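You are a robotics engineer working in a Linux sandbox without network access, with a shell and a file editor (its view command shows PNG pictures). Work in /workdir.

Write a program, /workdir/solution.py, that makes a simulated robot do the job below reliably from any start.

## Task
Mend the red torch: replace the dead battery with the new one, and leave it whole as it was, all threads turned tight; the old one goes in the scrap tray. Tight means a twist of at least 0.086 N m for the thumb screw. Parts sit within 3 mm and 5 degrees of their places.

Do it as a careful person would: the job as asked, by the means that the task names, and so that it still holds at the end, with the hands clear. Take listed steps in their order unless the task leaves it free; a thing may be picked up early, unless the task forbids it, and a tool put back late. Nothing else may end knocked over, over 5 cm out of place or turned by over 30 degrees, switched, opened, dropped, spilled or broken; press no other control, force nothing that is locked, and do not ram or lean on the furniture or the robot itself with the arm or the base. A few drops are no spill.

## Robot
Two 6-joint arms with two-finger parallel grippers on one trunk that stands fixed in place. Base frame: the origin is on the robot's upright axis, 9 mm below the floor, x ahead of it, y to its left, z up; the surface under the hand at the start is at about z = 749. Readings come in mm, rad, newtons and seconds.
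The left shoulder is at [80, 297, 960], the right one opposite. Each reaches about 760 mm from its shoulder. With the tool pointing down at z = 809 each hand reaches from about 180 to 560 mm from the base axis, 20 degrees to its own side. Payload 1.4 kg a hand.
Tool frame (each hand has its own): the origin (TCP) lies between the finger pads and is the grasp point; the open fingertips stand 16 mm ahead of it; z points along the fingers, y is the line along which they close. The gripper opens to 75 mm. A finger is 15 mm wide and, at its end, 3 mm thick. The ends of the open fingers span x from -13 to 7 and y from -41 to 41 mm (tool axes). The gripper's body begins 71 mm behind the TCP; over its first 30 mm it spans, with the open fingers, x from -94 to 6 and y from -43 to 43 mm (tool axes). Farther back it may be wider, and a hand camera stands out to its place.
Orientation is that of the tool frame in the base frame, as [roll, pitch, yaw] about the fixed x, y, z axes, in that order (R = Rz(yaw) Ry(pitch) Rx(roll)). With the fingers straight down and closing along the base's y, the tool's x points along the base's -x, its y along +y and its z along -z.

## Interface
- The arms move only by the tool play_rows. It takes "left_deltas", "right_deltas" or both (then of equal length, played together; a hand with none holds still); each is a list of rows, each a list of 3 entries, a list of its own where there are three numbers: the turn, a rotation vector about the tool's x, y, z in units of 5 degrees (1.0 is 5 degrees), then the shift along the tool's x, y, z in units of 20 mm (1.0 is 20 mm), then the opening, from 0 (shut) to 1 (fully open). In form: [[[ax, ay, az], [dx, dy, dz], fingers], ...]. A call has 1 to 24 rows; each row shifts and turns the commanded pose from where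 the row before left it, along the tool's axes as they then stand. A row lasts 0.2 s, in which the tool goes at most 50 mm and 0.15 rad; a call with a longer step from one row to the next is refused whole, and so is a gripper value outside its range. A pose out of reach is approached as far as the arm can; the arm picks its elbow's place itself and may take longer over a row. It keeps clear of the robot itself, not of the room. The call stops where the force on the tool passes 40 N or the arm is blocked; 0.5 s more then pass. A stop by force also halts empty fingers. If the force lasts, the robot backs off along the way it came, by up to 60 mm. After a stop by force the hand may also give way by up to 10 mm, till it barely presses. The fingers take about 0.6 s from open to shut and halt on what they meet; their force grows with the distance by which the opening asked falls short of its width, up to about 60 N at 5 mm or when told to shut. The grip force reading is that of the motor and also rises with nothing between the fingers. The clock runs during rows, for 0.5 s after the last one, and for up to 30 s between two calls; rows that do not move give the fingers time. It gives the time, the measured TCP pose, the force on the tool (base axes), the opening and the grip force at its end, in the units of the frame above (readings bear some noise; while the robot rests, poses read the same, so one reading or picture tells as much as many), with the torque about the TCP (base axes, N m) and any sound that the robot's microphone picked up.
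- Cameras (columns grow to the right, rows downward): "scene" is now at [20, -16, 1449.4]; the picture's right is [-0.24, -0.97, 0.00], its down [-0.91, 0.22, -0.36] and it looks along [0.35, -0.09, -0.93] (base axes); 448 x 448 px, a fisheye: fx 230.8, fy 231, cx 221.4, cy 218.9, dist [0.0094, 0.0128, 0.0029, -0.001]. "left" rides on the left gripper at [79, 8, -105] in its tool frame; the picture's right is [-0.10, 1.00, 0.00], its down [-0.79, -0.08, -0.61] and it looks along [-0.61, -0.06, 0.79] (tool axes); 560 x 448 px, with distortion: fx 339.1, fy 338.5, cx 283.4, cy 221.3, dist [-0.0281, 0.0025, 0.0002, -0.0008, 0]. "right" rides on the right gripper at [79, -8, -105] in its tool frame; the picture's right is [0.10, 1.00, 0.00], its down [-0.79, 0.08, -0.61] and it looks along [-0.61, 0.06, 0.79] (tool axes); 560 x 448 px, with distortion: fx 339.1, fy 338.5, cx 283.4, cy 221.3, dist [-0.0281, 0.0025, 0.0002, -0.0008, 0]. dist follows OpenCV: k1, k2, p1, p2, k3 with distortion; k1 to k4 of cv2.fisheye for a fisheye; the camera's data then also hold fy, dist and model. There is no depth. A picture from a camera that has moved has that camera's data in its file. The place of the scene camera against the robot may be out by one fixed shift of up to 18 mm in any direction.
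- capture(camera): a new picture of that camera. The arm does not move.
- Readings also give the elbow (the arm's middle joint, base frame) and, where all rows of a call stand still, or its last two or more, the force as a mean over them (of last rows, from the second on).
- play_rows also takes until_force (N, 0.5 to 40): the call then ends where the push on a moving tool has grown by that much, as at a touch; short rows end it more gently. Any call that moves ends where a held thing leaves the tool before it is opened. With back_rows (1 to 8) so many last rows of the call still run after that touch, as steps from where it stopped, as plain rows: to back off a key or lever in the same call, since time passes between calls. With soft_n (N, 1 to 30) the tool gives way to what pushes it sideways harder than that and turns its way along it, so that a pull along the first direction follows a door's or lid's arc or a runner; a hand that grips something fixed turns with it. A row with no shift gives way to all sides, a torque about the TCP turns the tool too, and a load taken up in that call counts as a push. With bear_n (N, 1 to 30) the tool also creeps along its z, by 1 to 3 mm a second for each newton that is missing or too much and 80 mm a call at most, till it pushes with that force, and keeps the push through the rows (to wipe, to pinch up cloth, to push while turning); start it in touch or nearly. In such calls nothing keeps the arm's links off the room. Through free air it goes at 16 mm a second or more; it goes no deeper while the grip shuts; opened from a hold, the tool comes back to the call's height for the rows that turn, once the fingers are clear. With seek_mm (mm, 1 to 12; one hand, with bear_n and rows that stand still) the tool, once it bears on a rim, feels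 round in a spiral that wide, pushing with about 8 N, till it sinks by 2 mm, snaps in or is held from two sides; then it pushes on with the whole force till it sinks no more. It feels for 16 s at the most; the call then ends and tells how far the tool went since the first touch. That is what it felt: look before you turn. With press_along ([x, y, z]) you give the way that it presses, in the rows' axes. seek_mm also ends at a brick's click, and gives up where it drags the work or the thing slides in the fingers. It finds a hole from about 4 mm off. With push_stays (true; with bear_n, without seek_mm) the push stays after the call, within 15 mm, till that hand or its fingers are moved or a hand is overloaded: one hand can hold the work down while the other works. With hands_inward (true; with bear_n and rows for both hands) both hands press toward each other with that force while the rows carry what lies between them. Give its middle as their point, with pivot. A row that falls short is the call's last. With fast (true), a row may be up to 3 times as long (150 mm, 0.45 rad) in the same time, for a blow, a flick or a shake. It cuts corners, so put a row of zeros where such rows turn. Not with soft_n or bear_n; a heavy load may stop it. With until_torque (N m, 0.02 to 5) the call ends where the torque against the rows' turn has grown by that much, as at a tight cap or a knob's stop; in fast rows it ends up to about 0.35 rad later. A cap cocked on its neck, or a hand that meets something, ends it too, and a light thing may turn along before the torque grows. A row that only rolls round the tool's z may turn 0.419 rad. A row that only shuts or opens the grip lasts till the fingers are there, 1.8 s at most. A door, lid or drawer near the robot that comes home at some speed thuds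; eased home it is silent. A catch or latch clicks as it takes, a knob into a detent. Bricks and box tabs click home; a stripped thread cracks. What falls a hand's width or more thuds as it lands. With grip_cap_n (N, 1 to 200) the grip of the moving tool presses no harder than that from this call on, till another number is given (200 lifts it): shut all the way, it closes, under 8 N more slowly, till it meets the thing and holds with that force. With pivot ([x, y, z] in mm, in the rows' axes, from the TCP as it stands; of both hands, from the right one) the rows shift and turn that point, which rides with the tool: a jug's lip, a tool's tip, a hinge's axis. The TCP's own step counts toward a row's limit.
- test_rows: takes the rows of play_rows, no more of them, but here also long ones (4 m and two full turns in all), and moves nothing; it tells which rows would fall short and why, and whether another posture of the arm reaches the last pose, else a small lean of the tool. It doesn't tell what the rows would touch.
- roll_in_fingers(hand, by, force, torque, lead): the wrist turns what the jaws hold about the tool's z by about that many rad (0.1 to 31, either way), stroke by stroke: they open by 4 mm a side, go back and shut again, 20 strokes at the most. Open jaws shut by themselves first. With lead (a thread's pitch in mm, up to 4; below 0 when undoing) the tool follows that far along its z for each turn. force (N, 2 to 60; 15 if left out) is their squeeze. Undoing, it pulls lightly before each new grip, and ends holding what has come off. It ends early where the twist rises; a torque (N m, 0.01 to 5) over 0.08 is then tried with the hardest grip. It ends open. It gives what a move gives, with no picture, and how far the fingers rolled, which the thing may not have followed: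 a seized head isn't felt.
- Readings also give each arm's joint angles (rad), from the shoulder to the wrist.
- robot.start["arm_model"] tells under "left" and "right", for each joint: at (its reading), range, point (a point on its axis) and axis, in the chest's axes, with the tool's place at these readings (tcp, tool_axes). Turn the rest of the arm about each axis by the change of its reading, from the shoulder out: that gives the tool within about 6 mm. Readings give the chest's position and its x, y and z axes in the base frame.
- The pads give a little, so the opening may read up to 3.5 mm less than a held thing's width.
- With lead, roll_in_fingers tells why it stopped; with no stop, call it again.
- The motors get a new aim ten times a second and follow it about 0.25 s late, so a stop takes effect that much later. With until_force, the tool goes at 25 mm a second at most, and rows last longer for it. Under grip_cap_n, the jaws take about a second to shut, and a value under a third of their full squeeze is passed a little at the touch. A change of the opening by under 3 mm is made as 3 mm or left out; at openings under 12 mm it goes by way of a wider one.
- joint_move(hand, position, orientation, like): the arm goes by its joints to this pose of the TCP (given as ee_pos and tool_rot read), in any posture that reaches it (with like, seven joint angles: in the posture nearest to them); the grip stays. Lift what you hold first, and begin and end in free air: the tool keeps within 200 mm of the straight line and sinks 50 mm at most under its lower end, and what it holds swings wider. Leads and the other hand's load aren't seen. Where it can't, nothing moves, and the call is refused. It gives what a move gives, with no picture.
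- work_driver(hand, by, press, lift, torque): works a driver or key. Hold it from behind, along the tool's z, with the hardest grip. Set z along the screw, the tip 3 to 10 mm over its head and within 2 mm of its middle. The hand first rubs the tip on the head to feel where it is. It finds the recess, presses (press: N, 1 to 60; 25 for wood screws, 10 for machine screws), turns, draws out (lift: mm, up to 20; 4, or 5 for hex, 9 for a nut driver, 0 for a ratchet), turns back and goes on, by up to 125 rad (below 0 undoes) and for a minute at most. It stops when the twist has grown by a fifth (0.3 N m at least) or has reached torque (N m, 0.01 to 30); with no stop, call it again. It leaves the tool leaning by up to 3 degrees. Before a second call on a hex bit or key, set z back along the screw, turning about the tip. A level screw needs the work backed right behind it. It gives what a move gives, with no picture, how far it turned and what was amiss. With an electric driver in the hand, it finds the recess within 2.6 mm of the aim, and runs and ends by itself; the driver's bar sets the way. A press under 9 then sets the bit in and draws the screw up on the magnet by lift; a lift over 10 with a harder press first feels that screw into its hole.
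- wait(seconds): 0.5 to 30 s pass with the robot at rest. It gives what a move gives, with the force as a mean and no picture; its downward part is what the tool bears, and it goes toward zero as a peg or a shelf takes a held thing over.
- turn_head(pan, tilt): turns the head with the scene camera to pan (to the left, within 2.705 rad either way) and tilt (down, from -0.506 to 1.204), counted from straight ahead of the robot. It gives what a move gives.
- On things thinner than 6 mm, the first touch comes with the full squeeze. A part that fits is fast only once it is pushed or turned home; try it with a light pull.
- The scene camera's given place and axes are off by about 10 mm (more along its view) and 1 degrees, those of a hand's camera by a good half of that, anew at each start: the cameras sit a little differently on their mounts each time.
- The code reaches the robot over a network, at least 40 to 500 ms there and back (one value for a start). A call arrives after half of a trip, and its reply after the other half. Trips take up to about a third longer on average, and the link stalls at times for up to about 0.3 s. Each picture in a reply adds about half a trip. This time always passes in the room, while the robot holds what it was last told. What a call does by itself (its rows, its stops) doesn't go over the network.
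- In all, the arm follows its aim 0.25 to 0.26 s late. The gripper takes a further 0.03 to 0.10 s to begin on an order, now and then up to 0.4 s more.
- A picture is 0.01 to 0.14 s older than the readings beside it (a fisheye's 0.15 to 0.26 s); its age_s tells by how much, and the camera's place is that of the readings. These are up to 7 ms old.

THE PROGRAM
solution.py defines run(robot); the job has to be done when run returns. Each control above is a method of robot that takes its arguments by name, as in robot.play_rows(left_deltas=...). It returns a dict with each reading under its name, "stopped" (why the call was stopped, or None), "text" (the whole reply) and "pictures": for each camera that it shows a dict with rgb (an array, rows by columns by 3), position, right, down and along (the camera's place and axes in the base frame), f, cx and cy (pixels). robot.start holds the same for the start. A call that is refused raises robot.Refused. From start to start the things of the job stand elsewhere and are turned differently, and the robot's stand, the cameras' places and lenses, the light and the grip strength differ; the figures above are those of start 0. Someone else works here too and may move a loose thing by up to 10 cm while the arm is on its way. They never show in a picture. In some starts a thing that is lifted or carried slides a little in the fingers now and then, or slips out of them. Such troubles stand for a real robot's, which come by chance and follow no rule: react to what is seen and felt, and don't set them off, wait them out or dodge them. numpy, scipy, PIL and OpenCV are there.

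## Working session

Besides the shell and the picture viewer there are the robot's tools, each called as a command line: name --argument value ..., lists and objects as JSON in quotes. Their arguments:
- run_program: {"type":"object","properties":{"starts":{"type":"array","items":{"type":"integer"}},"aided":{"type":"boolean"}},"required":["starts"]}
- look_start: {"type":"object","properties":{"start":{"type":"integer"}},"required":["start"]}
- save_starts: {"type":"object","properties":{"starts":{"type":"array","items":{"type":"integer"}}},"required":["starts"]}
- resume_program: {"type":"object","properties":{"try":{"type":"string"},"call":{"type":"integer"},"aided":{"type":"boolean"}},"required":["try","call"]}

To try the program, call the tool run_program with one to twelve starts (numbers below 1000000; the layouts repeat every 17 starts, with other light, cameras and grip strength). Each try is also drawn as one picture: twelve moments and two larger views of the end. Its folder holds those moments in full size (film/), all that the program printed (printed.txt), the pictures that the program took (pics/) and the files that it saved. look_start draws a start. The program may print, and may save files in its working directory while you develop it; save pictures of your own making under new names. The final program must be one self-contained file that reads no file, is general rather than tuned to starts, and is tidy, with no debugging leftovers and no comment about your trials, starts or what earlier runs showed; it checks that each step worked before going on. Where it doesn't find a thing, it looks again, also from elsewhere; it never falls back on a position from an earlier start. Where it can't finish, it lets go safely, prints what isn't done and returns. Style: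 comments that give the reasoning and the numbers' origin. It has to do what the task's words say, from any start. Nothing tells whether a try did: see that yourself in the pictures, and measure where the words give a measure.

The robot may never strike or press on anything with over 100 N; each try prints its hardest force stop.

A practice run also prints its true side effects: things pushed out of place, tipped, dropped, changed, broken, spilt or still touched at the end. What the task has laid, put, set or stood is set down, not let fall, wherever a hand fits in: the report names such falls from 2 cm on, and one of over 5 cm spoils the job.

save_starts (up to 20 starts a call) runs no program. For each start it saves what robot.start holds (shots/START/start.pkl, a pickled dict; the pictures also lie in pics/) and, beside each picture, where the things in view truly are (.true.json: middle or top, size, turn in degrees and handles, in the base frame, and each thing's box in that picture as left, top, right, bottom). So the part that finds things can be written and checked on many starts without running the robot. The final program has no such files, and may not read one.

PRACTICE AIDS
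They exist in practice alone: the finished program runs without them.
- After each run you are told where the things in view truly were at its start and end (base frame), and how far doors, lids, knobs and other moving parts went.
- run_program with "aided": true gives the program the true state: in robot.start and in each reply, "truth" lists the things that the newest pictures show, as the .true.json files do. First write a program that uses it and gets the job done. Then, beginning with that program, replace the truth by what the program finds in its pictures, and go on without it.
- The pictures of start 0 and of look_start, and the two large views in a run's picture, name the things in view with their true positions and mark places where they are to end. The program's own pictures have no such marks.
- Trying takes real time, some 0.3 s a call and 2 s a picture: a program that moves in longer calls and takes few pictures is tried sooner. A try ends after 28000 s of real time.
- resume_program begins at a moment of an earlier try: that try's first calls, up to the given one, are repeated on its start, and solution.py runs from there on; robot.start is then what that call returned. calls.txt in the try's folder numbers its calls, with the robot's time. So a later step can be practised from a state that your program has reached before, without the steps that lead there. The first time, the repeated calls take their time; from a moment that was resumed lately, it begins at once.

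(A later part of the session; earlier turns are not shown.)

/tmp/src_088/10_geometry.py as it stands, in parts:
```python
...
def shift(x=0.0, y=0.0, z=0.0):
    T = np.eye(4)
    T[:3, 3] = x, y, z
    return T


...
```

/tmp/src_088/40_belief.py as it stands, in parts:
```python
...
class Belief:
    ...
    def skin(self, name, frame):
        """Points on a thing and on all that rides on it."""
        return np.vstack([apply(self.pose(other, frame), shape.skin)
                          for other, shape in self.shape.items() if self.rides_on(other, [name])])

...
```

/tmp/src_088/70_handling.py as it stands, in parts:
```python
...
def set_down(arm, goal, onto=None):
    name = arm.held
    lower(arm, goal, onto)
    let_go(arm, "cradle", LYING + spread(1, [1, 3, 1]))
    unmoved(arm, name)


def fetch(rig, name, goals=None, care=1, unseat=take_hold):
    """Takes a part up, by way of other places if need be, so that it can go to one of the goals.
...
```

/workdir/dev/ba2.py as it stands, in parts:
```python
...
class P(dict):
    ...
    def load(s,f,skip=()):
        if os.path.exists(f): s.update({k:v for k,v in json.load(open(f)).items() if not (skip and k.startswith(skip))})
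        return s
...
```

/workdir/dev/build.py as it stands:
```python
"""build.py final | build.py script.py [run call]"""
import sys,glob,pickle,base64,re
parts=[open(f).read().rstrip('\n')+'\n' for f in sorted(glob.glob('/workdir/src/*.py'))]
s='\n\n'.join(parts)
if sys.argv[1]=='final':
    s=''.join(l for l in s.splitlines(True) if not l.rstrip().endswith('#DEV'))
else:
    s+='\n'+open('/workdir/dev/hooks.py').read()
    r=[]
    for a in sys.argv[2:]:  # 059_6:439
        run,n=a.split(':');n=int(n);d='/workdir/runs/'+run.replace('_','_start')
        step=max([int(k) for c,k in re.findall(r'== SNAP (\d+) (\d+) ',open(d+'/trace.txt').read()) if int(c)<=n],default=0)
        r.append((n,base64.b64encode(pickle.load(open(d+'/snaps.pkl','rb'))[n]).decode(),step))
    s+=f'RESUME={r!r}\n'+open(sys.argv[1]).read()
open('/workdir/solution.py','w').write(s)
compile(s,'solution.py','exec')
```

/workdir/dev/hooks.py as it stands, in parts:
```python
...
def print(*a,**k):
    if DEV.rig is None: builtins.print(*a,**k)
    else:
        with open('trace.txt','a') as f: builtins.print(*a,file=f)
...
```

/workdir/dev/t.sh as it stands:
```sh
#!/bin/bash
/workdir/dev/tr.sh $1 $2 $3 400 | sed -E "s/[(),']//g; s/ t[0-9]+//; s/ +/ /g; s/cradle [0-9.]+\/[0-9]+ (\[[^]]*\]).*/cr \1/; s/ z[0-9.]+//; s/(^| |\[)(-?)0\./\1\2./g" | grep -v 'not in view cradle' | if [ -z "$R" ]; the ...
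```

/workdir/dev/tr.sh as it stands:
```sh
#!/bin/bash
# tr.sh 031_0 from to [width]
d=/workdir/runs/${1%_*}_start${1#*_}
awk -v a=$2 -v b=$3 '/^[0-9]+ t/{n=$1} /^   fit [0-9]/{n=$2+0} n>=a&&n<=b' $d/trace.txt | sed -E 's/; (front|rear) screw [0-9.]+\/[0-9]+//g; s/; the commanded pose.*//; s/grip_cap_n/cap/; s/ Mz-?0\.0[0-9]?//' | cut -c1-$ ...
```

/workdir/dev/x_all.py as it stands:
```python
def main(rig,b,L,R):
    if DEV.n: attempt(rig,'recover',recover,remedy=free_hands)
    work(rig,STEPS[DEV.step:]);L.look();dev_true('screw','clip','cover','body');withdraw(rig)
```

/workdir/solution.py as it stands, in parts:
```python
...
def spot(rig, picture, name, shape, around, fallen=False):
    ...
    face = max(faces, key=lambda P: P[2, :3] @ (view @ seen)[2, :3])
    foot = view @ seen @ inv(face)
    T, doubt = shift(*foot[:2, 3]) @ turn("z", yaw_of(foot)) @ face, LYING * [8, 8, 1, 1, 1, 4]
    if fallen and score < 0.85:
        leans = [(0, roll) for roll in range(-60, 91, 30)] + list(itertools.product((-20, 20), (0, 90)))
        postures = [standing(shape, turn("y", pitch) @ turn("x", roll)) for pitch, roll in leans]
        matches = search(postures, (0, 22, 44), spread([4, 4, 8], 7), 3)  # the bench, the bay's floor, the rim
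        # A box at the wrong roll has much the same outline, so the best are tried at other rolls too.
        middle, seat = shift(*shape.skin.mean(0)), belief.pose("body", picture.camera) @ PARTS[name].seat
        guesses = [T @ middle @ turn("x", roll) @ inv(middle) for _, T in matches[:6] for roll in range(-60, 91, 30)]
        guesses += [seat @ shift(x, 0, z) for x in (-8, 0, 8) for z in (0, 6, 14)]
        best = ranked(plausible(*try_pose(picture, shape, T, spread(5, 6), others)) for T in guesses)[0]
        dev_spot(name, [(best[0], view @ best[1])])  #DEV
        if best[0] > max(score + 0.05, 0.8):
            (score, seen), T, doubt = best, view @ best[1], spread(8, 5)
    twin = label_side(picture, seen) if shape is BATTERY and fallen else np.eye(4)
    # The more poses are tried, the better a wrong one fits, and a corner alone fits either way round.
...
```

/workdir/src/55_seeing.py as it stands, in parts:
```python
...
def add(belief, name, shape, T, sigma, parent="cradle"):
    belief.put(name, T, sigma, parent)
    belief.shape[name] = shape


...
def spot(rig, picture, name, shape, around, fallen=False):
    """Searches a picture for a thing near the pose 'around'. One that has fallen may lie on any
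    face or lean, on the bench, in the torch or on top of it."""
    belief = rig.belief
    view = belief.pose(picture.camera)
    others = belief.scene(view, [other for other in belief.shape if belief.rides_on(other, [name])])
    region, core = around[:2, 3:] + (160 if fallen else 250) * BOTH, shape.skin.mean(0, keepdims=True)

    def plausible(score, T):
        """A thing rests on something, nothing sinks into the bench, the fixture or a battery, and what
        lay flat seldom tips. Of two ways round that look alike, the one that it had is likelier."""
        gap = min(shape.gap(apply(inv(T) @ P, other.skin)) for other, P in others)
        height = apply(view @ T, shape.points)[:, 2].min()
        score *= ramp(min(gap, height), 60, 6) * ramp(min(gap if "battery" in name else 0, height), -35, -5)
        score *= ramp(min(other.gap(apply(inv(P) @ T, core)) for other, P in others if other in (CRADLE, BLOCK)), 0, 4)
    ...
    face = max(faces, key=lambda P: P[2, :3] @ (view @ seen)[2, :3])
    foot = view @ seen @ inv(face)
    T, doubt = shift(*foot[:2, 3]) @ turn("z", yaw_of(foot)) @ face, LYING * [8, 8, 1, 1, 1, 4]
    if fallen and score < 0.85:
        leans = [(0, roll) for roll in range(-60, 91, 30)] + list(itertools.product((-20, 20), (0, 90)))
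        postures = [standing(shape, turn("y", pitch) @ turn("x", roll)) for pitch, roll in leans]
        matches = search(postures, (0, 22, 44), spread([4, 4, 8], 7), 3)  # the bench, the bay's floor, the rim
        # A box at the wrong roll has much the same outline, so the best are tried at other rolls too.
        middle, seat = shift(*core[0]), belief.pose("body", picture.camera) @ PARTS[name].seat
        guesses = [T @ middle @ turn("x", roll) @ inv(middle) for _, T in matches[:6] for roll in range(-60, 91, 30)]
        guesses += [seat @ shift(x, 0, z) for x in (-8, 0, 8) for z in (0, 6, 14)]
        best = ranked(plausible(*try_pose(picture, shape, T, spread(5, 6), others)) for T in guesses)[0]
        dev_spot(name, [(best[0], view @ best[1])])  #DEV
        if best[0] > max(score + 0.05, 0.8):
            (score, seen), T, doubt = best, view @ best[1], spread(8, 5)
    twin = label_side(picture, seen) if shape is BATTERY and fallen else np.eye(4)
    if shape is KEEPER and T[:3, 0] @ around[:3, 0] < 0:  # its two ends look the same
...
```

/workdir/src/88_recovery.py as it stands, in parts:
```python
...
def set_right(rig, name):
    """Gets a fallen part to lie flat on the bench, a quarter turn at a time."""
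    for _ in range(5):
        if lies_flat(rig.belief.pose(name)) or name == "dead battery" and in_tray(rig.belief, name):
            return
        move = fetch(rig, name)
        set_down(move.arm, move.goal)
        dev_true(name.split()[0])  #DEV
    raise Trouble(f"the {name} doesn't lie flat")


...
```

```bash
cd /workdir && PYTHONPATH=. python3 - <<'E'
from dev.ed import *
sub('55','BOTH, shape.skin.mean(0, keepdims=True)','BOTH, [shape.solids[0].points.mean(0)]')
sub('55','middle, seat = shift(*core[0]), belief','middle, seat = shift(*shape.skin.mean(0)), belief')
E
export OMP_NUM_THREADS=1; time ONLY="screw|clip|block|302, 'keeper|314, 'keeper" timeout 570 python3 dev/respot.py /tmp/rs_new2.pkl; python3 -c "
import pickle
for c,r in pickle.load(open('/tmp/rs_new2.pkl','rb')).items(): print(c,*r)"; python3 dev/build.py dev/x_all.py 088_615:298
```

```text
3 2
('082_542', 561, 'front screw', False) True [0.97] [-180.   95.   22.   90.    0.] None
('088_615', 302, 'keeper', True) False [0.65, 0.72] None None
('088_615', 314, 'keeper', True) True [1.02] [-61.  71.   5.  47.   0.] 1
real	0m19.952s
user	0m22.698s
sys	0m0.410s
```

resume_program --try "runs/088_start615" --call 298 --aided true

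```text
start 615: the program ran to its end; ended at 1225 s after 362 calls; force stops 0; side effects: none; picture: runs/089_start615/film.png
truly, at the start (base frame, mm): new battery middle [609.0, 179.0, 760.0], turned -48.0 degrees; case cover middle [464.0, 163.0, 804.0], turned -42.0 degrees; grip clip middle [469.0, 223.0, 788.0], turned -42.0 degrees; thumb screw middle [378.0, 220.0, 803.0], turned -42.0 degrees; thumb screw middle [484.0, 126.0, 803.0], turned -42.0 degrees; scrap tray top [517.0, -71.0, 749.0], turned -42.0 degrees; torch body middle [464.0, 163.0, 782.0], turned -42.0 degrees; scrap tray middle [517.0, -71.0, 757.0], turned -42.0 degrees
truly, at the end (base frame, mm): case cover middle [463.0, 163.0, 804.0], turned -42.0 degrees; grip clip middle [468.0, 223.0, 788.0], turned -42.0 degrees; thumb screw middle [378.0, 220.0, 803.0], turned -141.0 degrees; thumb screw middle [483.0, 126.0, 803.0], turned -35.0 degrees; dead battery middle [516.0, -73.0, 764.0], turned -42.0 degrees; scrap tray top [517.0, -71.0, 749.0], turned -42.0 degrees; brown mailer right lid wing middle [158.0, 532.0, 746.0], turned to 0.0 degrees (shut 90.0, open 0.0); brown mailer lid middle [87.0, 596.0, 746.0], turned to -0.0 degrees (shut 90.0, open 0.0); brown mailer tuck flap middle [139.0, 653.0, 746.0], turned to -0.0 degrees (shut 90.0, open 0.0); brown mailer back wall middle [33.0, 535.0, 746.0], turned to -0.0 degrees (shut 90.0, open 0.0); torch body middle [463.0, 163.0, 782.0], turned -42.0 degrees; brown mailer middle [-23.0, 473.0, 746.0], turned -42.0 degrees; leaflet middle [255.0, 805.0, 877.0], turned -42.0 degrees; scrap tray middle [517.0, -71.0, 757.0], turned -42.0 degrees; leaflet middle [713.0, 353.0, 877.0], turned -41.0 degrees
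truly, parts that move: brown mailer lid turns from 90 (shut) to 0 (open) degrees: -0 at the start, -0 to -0 on the way, -0 at the end; brown mailer tuck flap turns from 90 (shut) to 0 (open) degrees: -0 at the start, -0 to -0 on the way, -0 at the end; brown mailer back wall turns from 90 (shut) to 0 (open) degrees: -0 at the start, -0 to -0 on the way, -0 at the end; brown mailer left lid wing turns from 90 (shut) to 0 (open) degrees: 0 at the start, 0 to 0 on the way, 0 at the end; brown mailer front wall turns from 90 (shut) to 0 (open) degrees: 0 at the start, 0 to 0 on the way, 0 at the end; brown mailer left back ear turns from 90 (shut) to 0 (open) degrees: 0 at the start, 0 to 0 on the way, 0 at the end; brown mailer right lid wing turns from 90 (shut) to 0 (open) degrees: 0 at the start, 0 to 0 on the way, 0 at the end; brown mailer right inner wall turns from 90 (shut) to 0 (open) degrees: -0 at the start, -0 to -0 on the way, -0 at the end
```

```bash
cd /workdir && cat runs/089_start615/printed.txt | cut -c1-200 | tail; grep -a -v "^ fit.* \(cr\|body\) " <(dev/t.sh 089_615 298 345 170) | head -75
```

```text
299 L2 tip[-21.4 -.4 89.8] push[-.1 -.1 .3] o68.4 g0 
300 L3 tip[-23.2 -1.8 139.8] push[-.1 -.1 .3] o68.4 g0 
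301 Ljoint_move tip[-23.0 -1.8 139.9] push[-.0 -.0 .1] o68.4 g0 
302 Rjoint_move tip[259.9 -475.5 227.2] push[.3 .2 -1.2] o74.9 g0 
 > slid 5.81
 > plan keeper left 0 0 0 0 0 44 -72 -0 0
303 L7 tip[-113.9 95.5 45.8] push[-.1 .2 -.9] o46.4 g0 
 fit 304l .00 NO keeper .00/104 [.0 .0 .0 .0 -.0 .0]
 spot keeper .02 [-12 35 0 -0 l0]
305 L5 tip[-148.7 72.8 137.6] push[.2 -.0 -.7] o74.9 g0 
 spot keeper .74 [-61 71 0 -135 l0]
 spot keeper .71 [-65 -68 19 6 l62]
307 L9 tip[-280.0 102.9 224.9] push[.1 .1 -.5] o74.9 g0 
308 R20 tip[-98.0 -11.6 115.3] push[.2 -.2 .4] o74.9 g0 
 spot keeper .07 [-112 185 11 -0 l90]
 spot keeper .42 [-178 67 12 4 l26]
310 R20 tip[262.7 -474.8 225.5] push[.1 .0 -.4] o74.9 g0 
311 L8 tip[-130.0 59.4 137.3] push[-.1 .1 -.3] o74.9 g0 
 spot keeper .49 [-61 71 0 45 l0]
 spot keeper .55 [-254 141 16 -162 l51]
313 L8 tip[-278.2 100.2 223.4] push[.3 -.0 .2] o74.9 g0 
314 R20 tip[-82.7 -1.2 114.6] push[.1 -.6 .6] o74.9 g0 
 spot keeper .22 [-56 62 11 1 l90]
 spot keeper .47 [-56 66 7 -173 l59]
316 R20 tip[262.7 -475.2 223.1] push[-.5 -.1 1.1] o74.9 g0 
317 L15 tip[-151.5 90.6 135.5] push[-.1 .1 .4] o74.9 g0 
 spot keeper .95 [-62 71 0 -135 l0]
 fit 318l .98 keeper .98/51 [.2 -.2 -.0 .0 .0 .2]
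 > plan keeper left 0 0 0 0 0 29 -72 -0 0
 > drag left -18.1 67.6 -62.0 80.1 24.2 -44.6 166.5 -29.4
319 L8 tip[-60.2 75.4 43.6] push[.2 .2 -.1] o0.0 g39 
 fit 320l .96 keeper .96/95 [-.1 .3 -.1 .0 -.0 .1]
321 L3 tip[-61.1 75.4 15.1] push[.1 .0 -.1] o0.0 g39 
322 L1 tip[-59.0 75.8 15.5] push[-.1 -.1 -.1] o0.0 g39 
323 L3 tip[-59.6 76.7 8.9] push[.2 -.3 -3.2] o0.0 g39 
324 L12 tip[-78.4 143.5 8.9] push[-.0 .7 -3.1] o0.0 g39 
325 L1 tip[-77.6 141.9 18.2] push[-.1 .2 .3] o0.0 g38 
326 L2 tip[-76.0 143.2 58.5] push[.1 .3 -.0] o0.0 g38 
 fit 327l 1.00 keeper 1.00/122 [-3.2 -6.6 -.2 .7 .2 4.2]
 true battery keeper -77.4 131.8 5.0 yaw 50 tilt 0 0 10
 > plan keeper left 0 0 0 0 0 33 -72 -0 0
328 L6 tip[-75.1 135.8 43.8] push[-.3 -.2 -.0] o46.4 g0 
 fit 329l 1.00 keeper 1.00/106 [.8 -.9 -.3 -.1 -.2 .1]
330 L2 tip[-73.7 135.1 15.7] push[.0 -.1 -.1] o46.4 g0 
 fit 331l 1.00 keeper 1.00/116 [-.2 -.2 -.5 -.1 -.3 .1]
332 L2 tip[-72.5 135.8 1.8] push[-.1 .1 -.1] o46.4 g0 
333 L2 cap=40 tip[-73.4 134.6 .6] push[.2 .3 .2] o21.2 g40 
334 L1 tip[-73.9 134.5 20.1] push[-.0 -.0 -.0] o21.2 g40 
335 L8 tip[-67.5 -1.7 85.7] push[.1 .2 -.2] o21.2 g39 
 fit 336l .82 keeper .82/79 [.6 .0 -.2 .0 -.0 -.0]
337 L2 tip[-68.4 -.9 69.1] push[-.0 -.0 -.1] o21.2 g39 
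 fit 338l 1.00 keeper 1.00/73 [-.1 .0 .1 -.0 -.1 .0]
339 L1 tip[-68.9 -.8 66.3] push[.1 .1 .0] o21.2 g40 
 > hover -.4 -.2 11.3 -.2 .2 .2
340 L3 tip[-68.8 .2 58.9] push[.1 -.1 -.2] o21.2 g39 
 > down 3.9
341 L1 tip[-68.5 -.4 57.3] push[.1 -.0 -.5] o21.2 g40 
 > down 2.3
342 L2 tip[-68.4 .7 55.4] push[.0 -.0 -1.1] o21.2 g40 
 > down .4
343 L3 tip[-67.5 -.7 55.3] push[.0 .1 -3.3] o21.2 g39 
344 L1 tip[-67.6 -.8 56.8] push[.0 -.0 -.7] o21.2 g39 
345 L2 tip[-67.7 .4 55.8] push[-.0 -.1 -.1] o35.3 g0 
```

```bash
cd /workdir && PYTHONPATH=. python3 - <<'E'
from dev.ed import *
sub('88','''            return
        move = fetch(rig, name)
        set_down(move.arm, move.goal)
''','''            return
        rig.lost.add(name)  # if no hand can take it as it seems to lie, the next try looks at it anew
        move = fetch(rig, name)
        rig.lost.remove(name)
        set_down(move.arm, move.goal)
''')
E
python3 dev/build.py final && python3 dev/lint.py; python3 dev/build.py dev/x_all.py; for s in 644 645 646 647 648 649 650 651 652 653 654 655; do echo -n "$s:$((s%17)) "; done
```

```text
unused top {'run'}
undefined set()
unused attr set()
2623 lines
644:15 645:16 646:0 647:1 648:2 649:3 650:4 651:5 652:6 653:7 654:8 655:9 
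```

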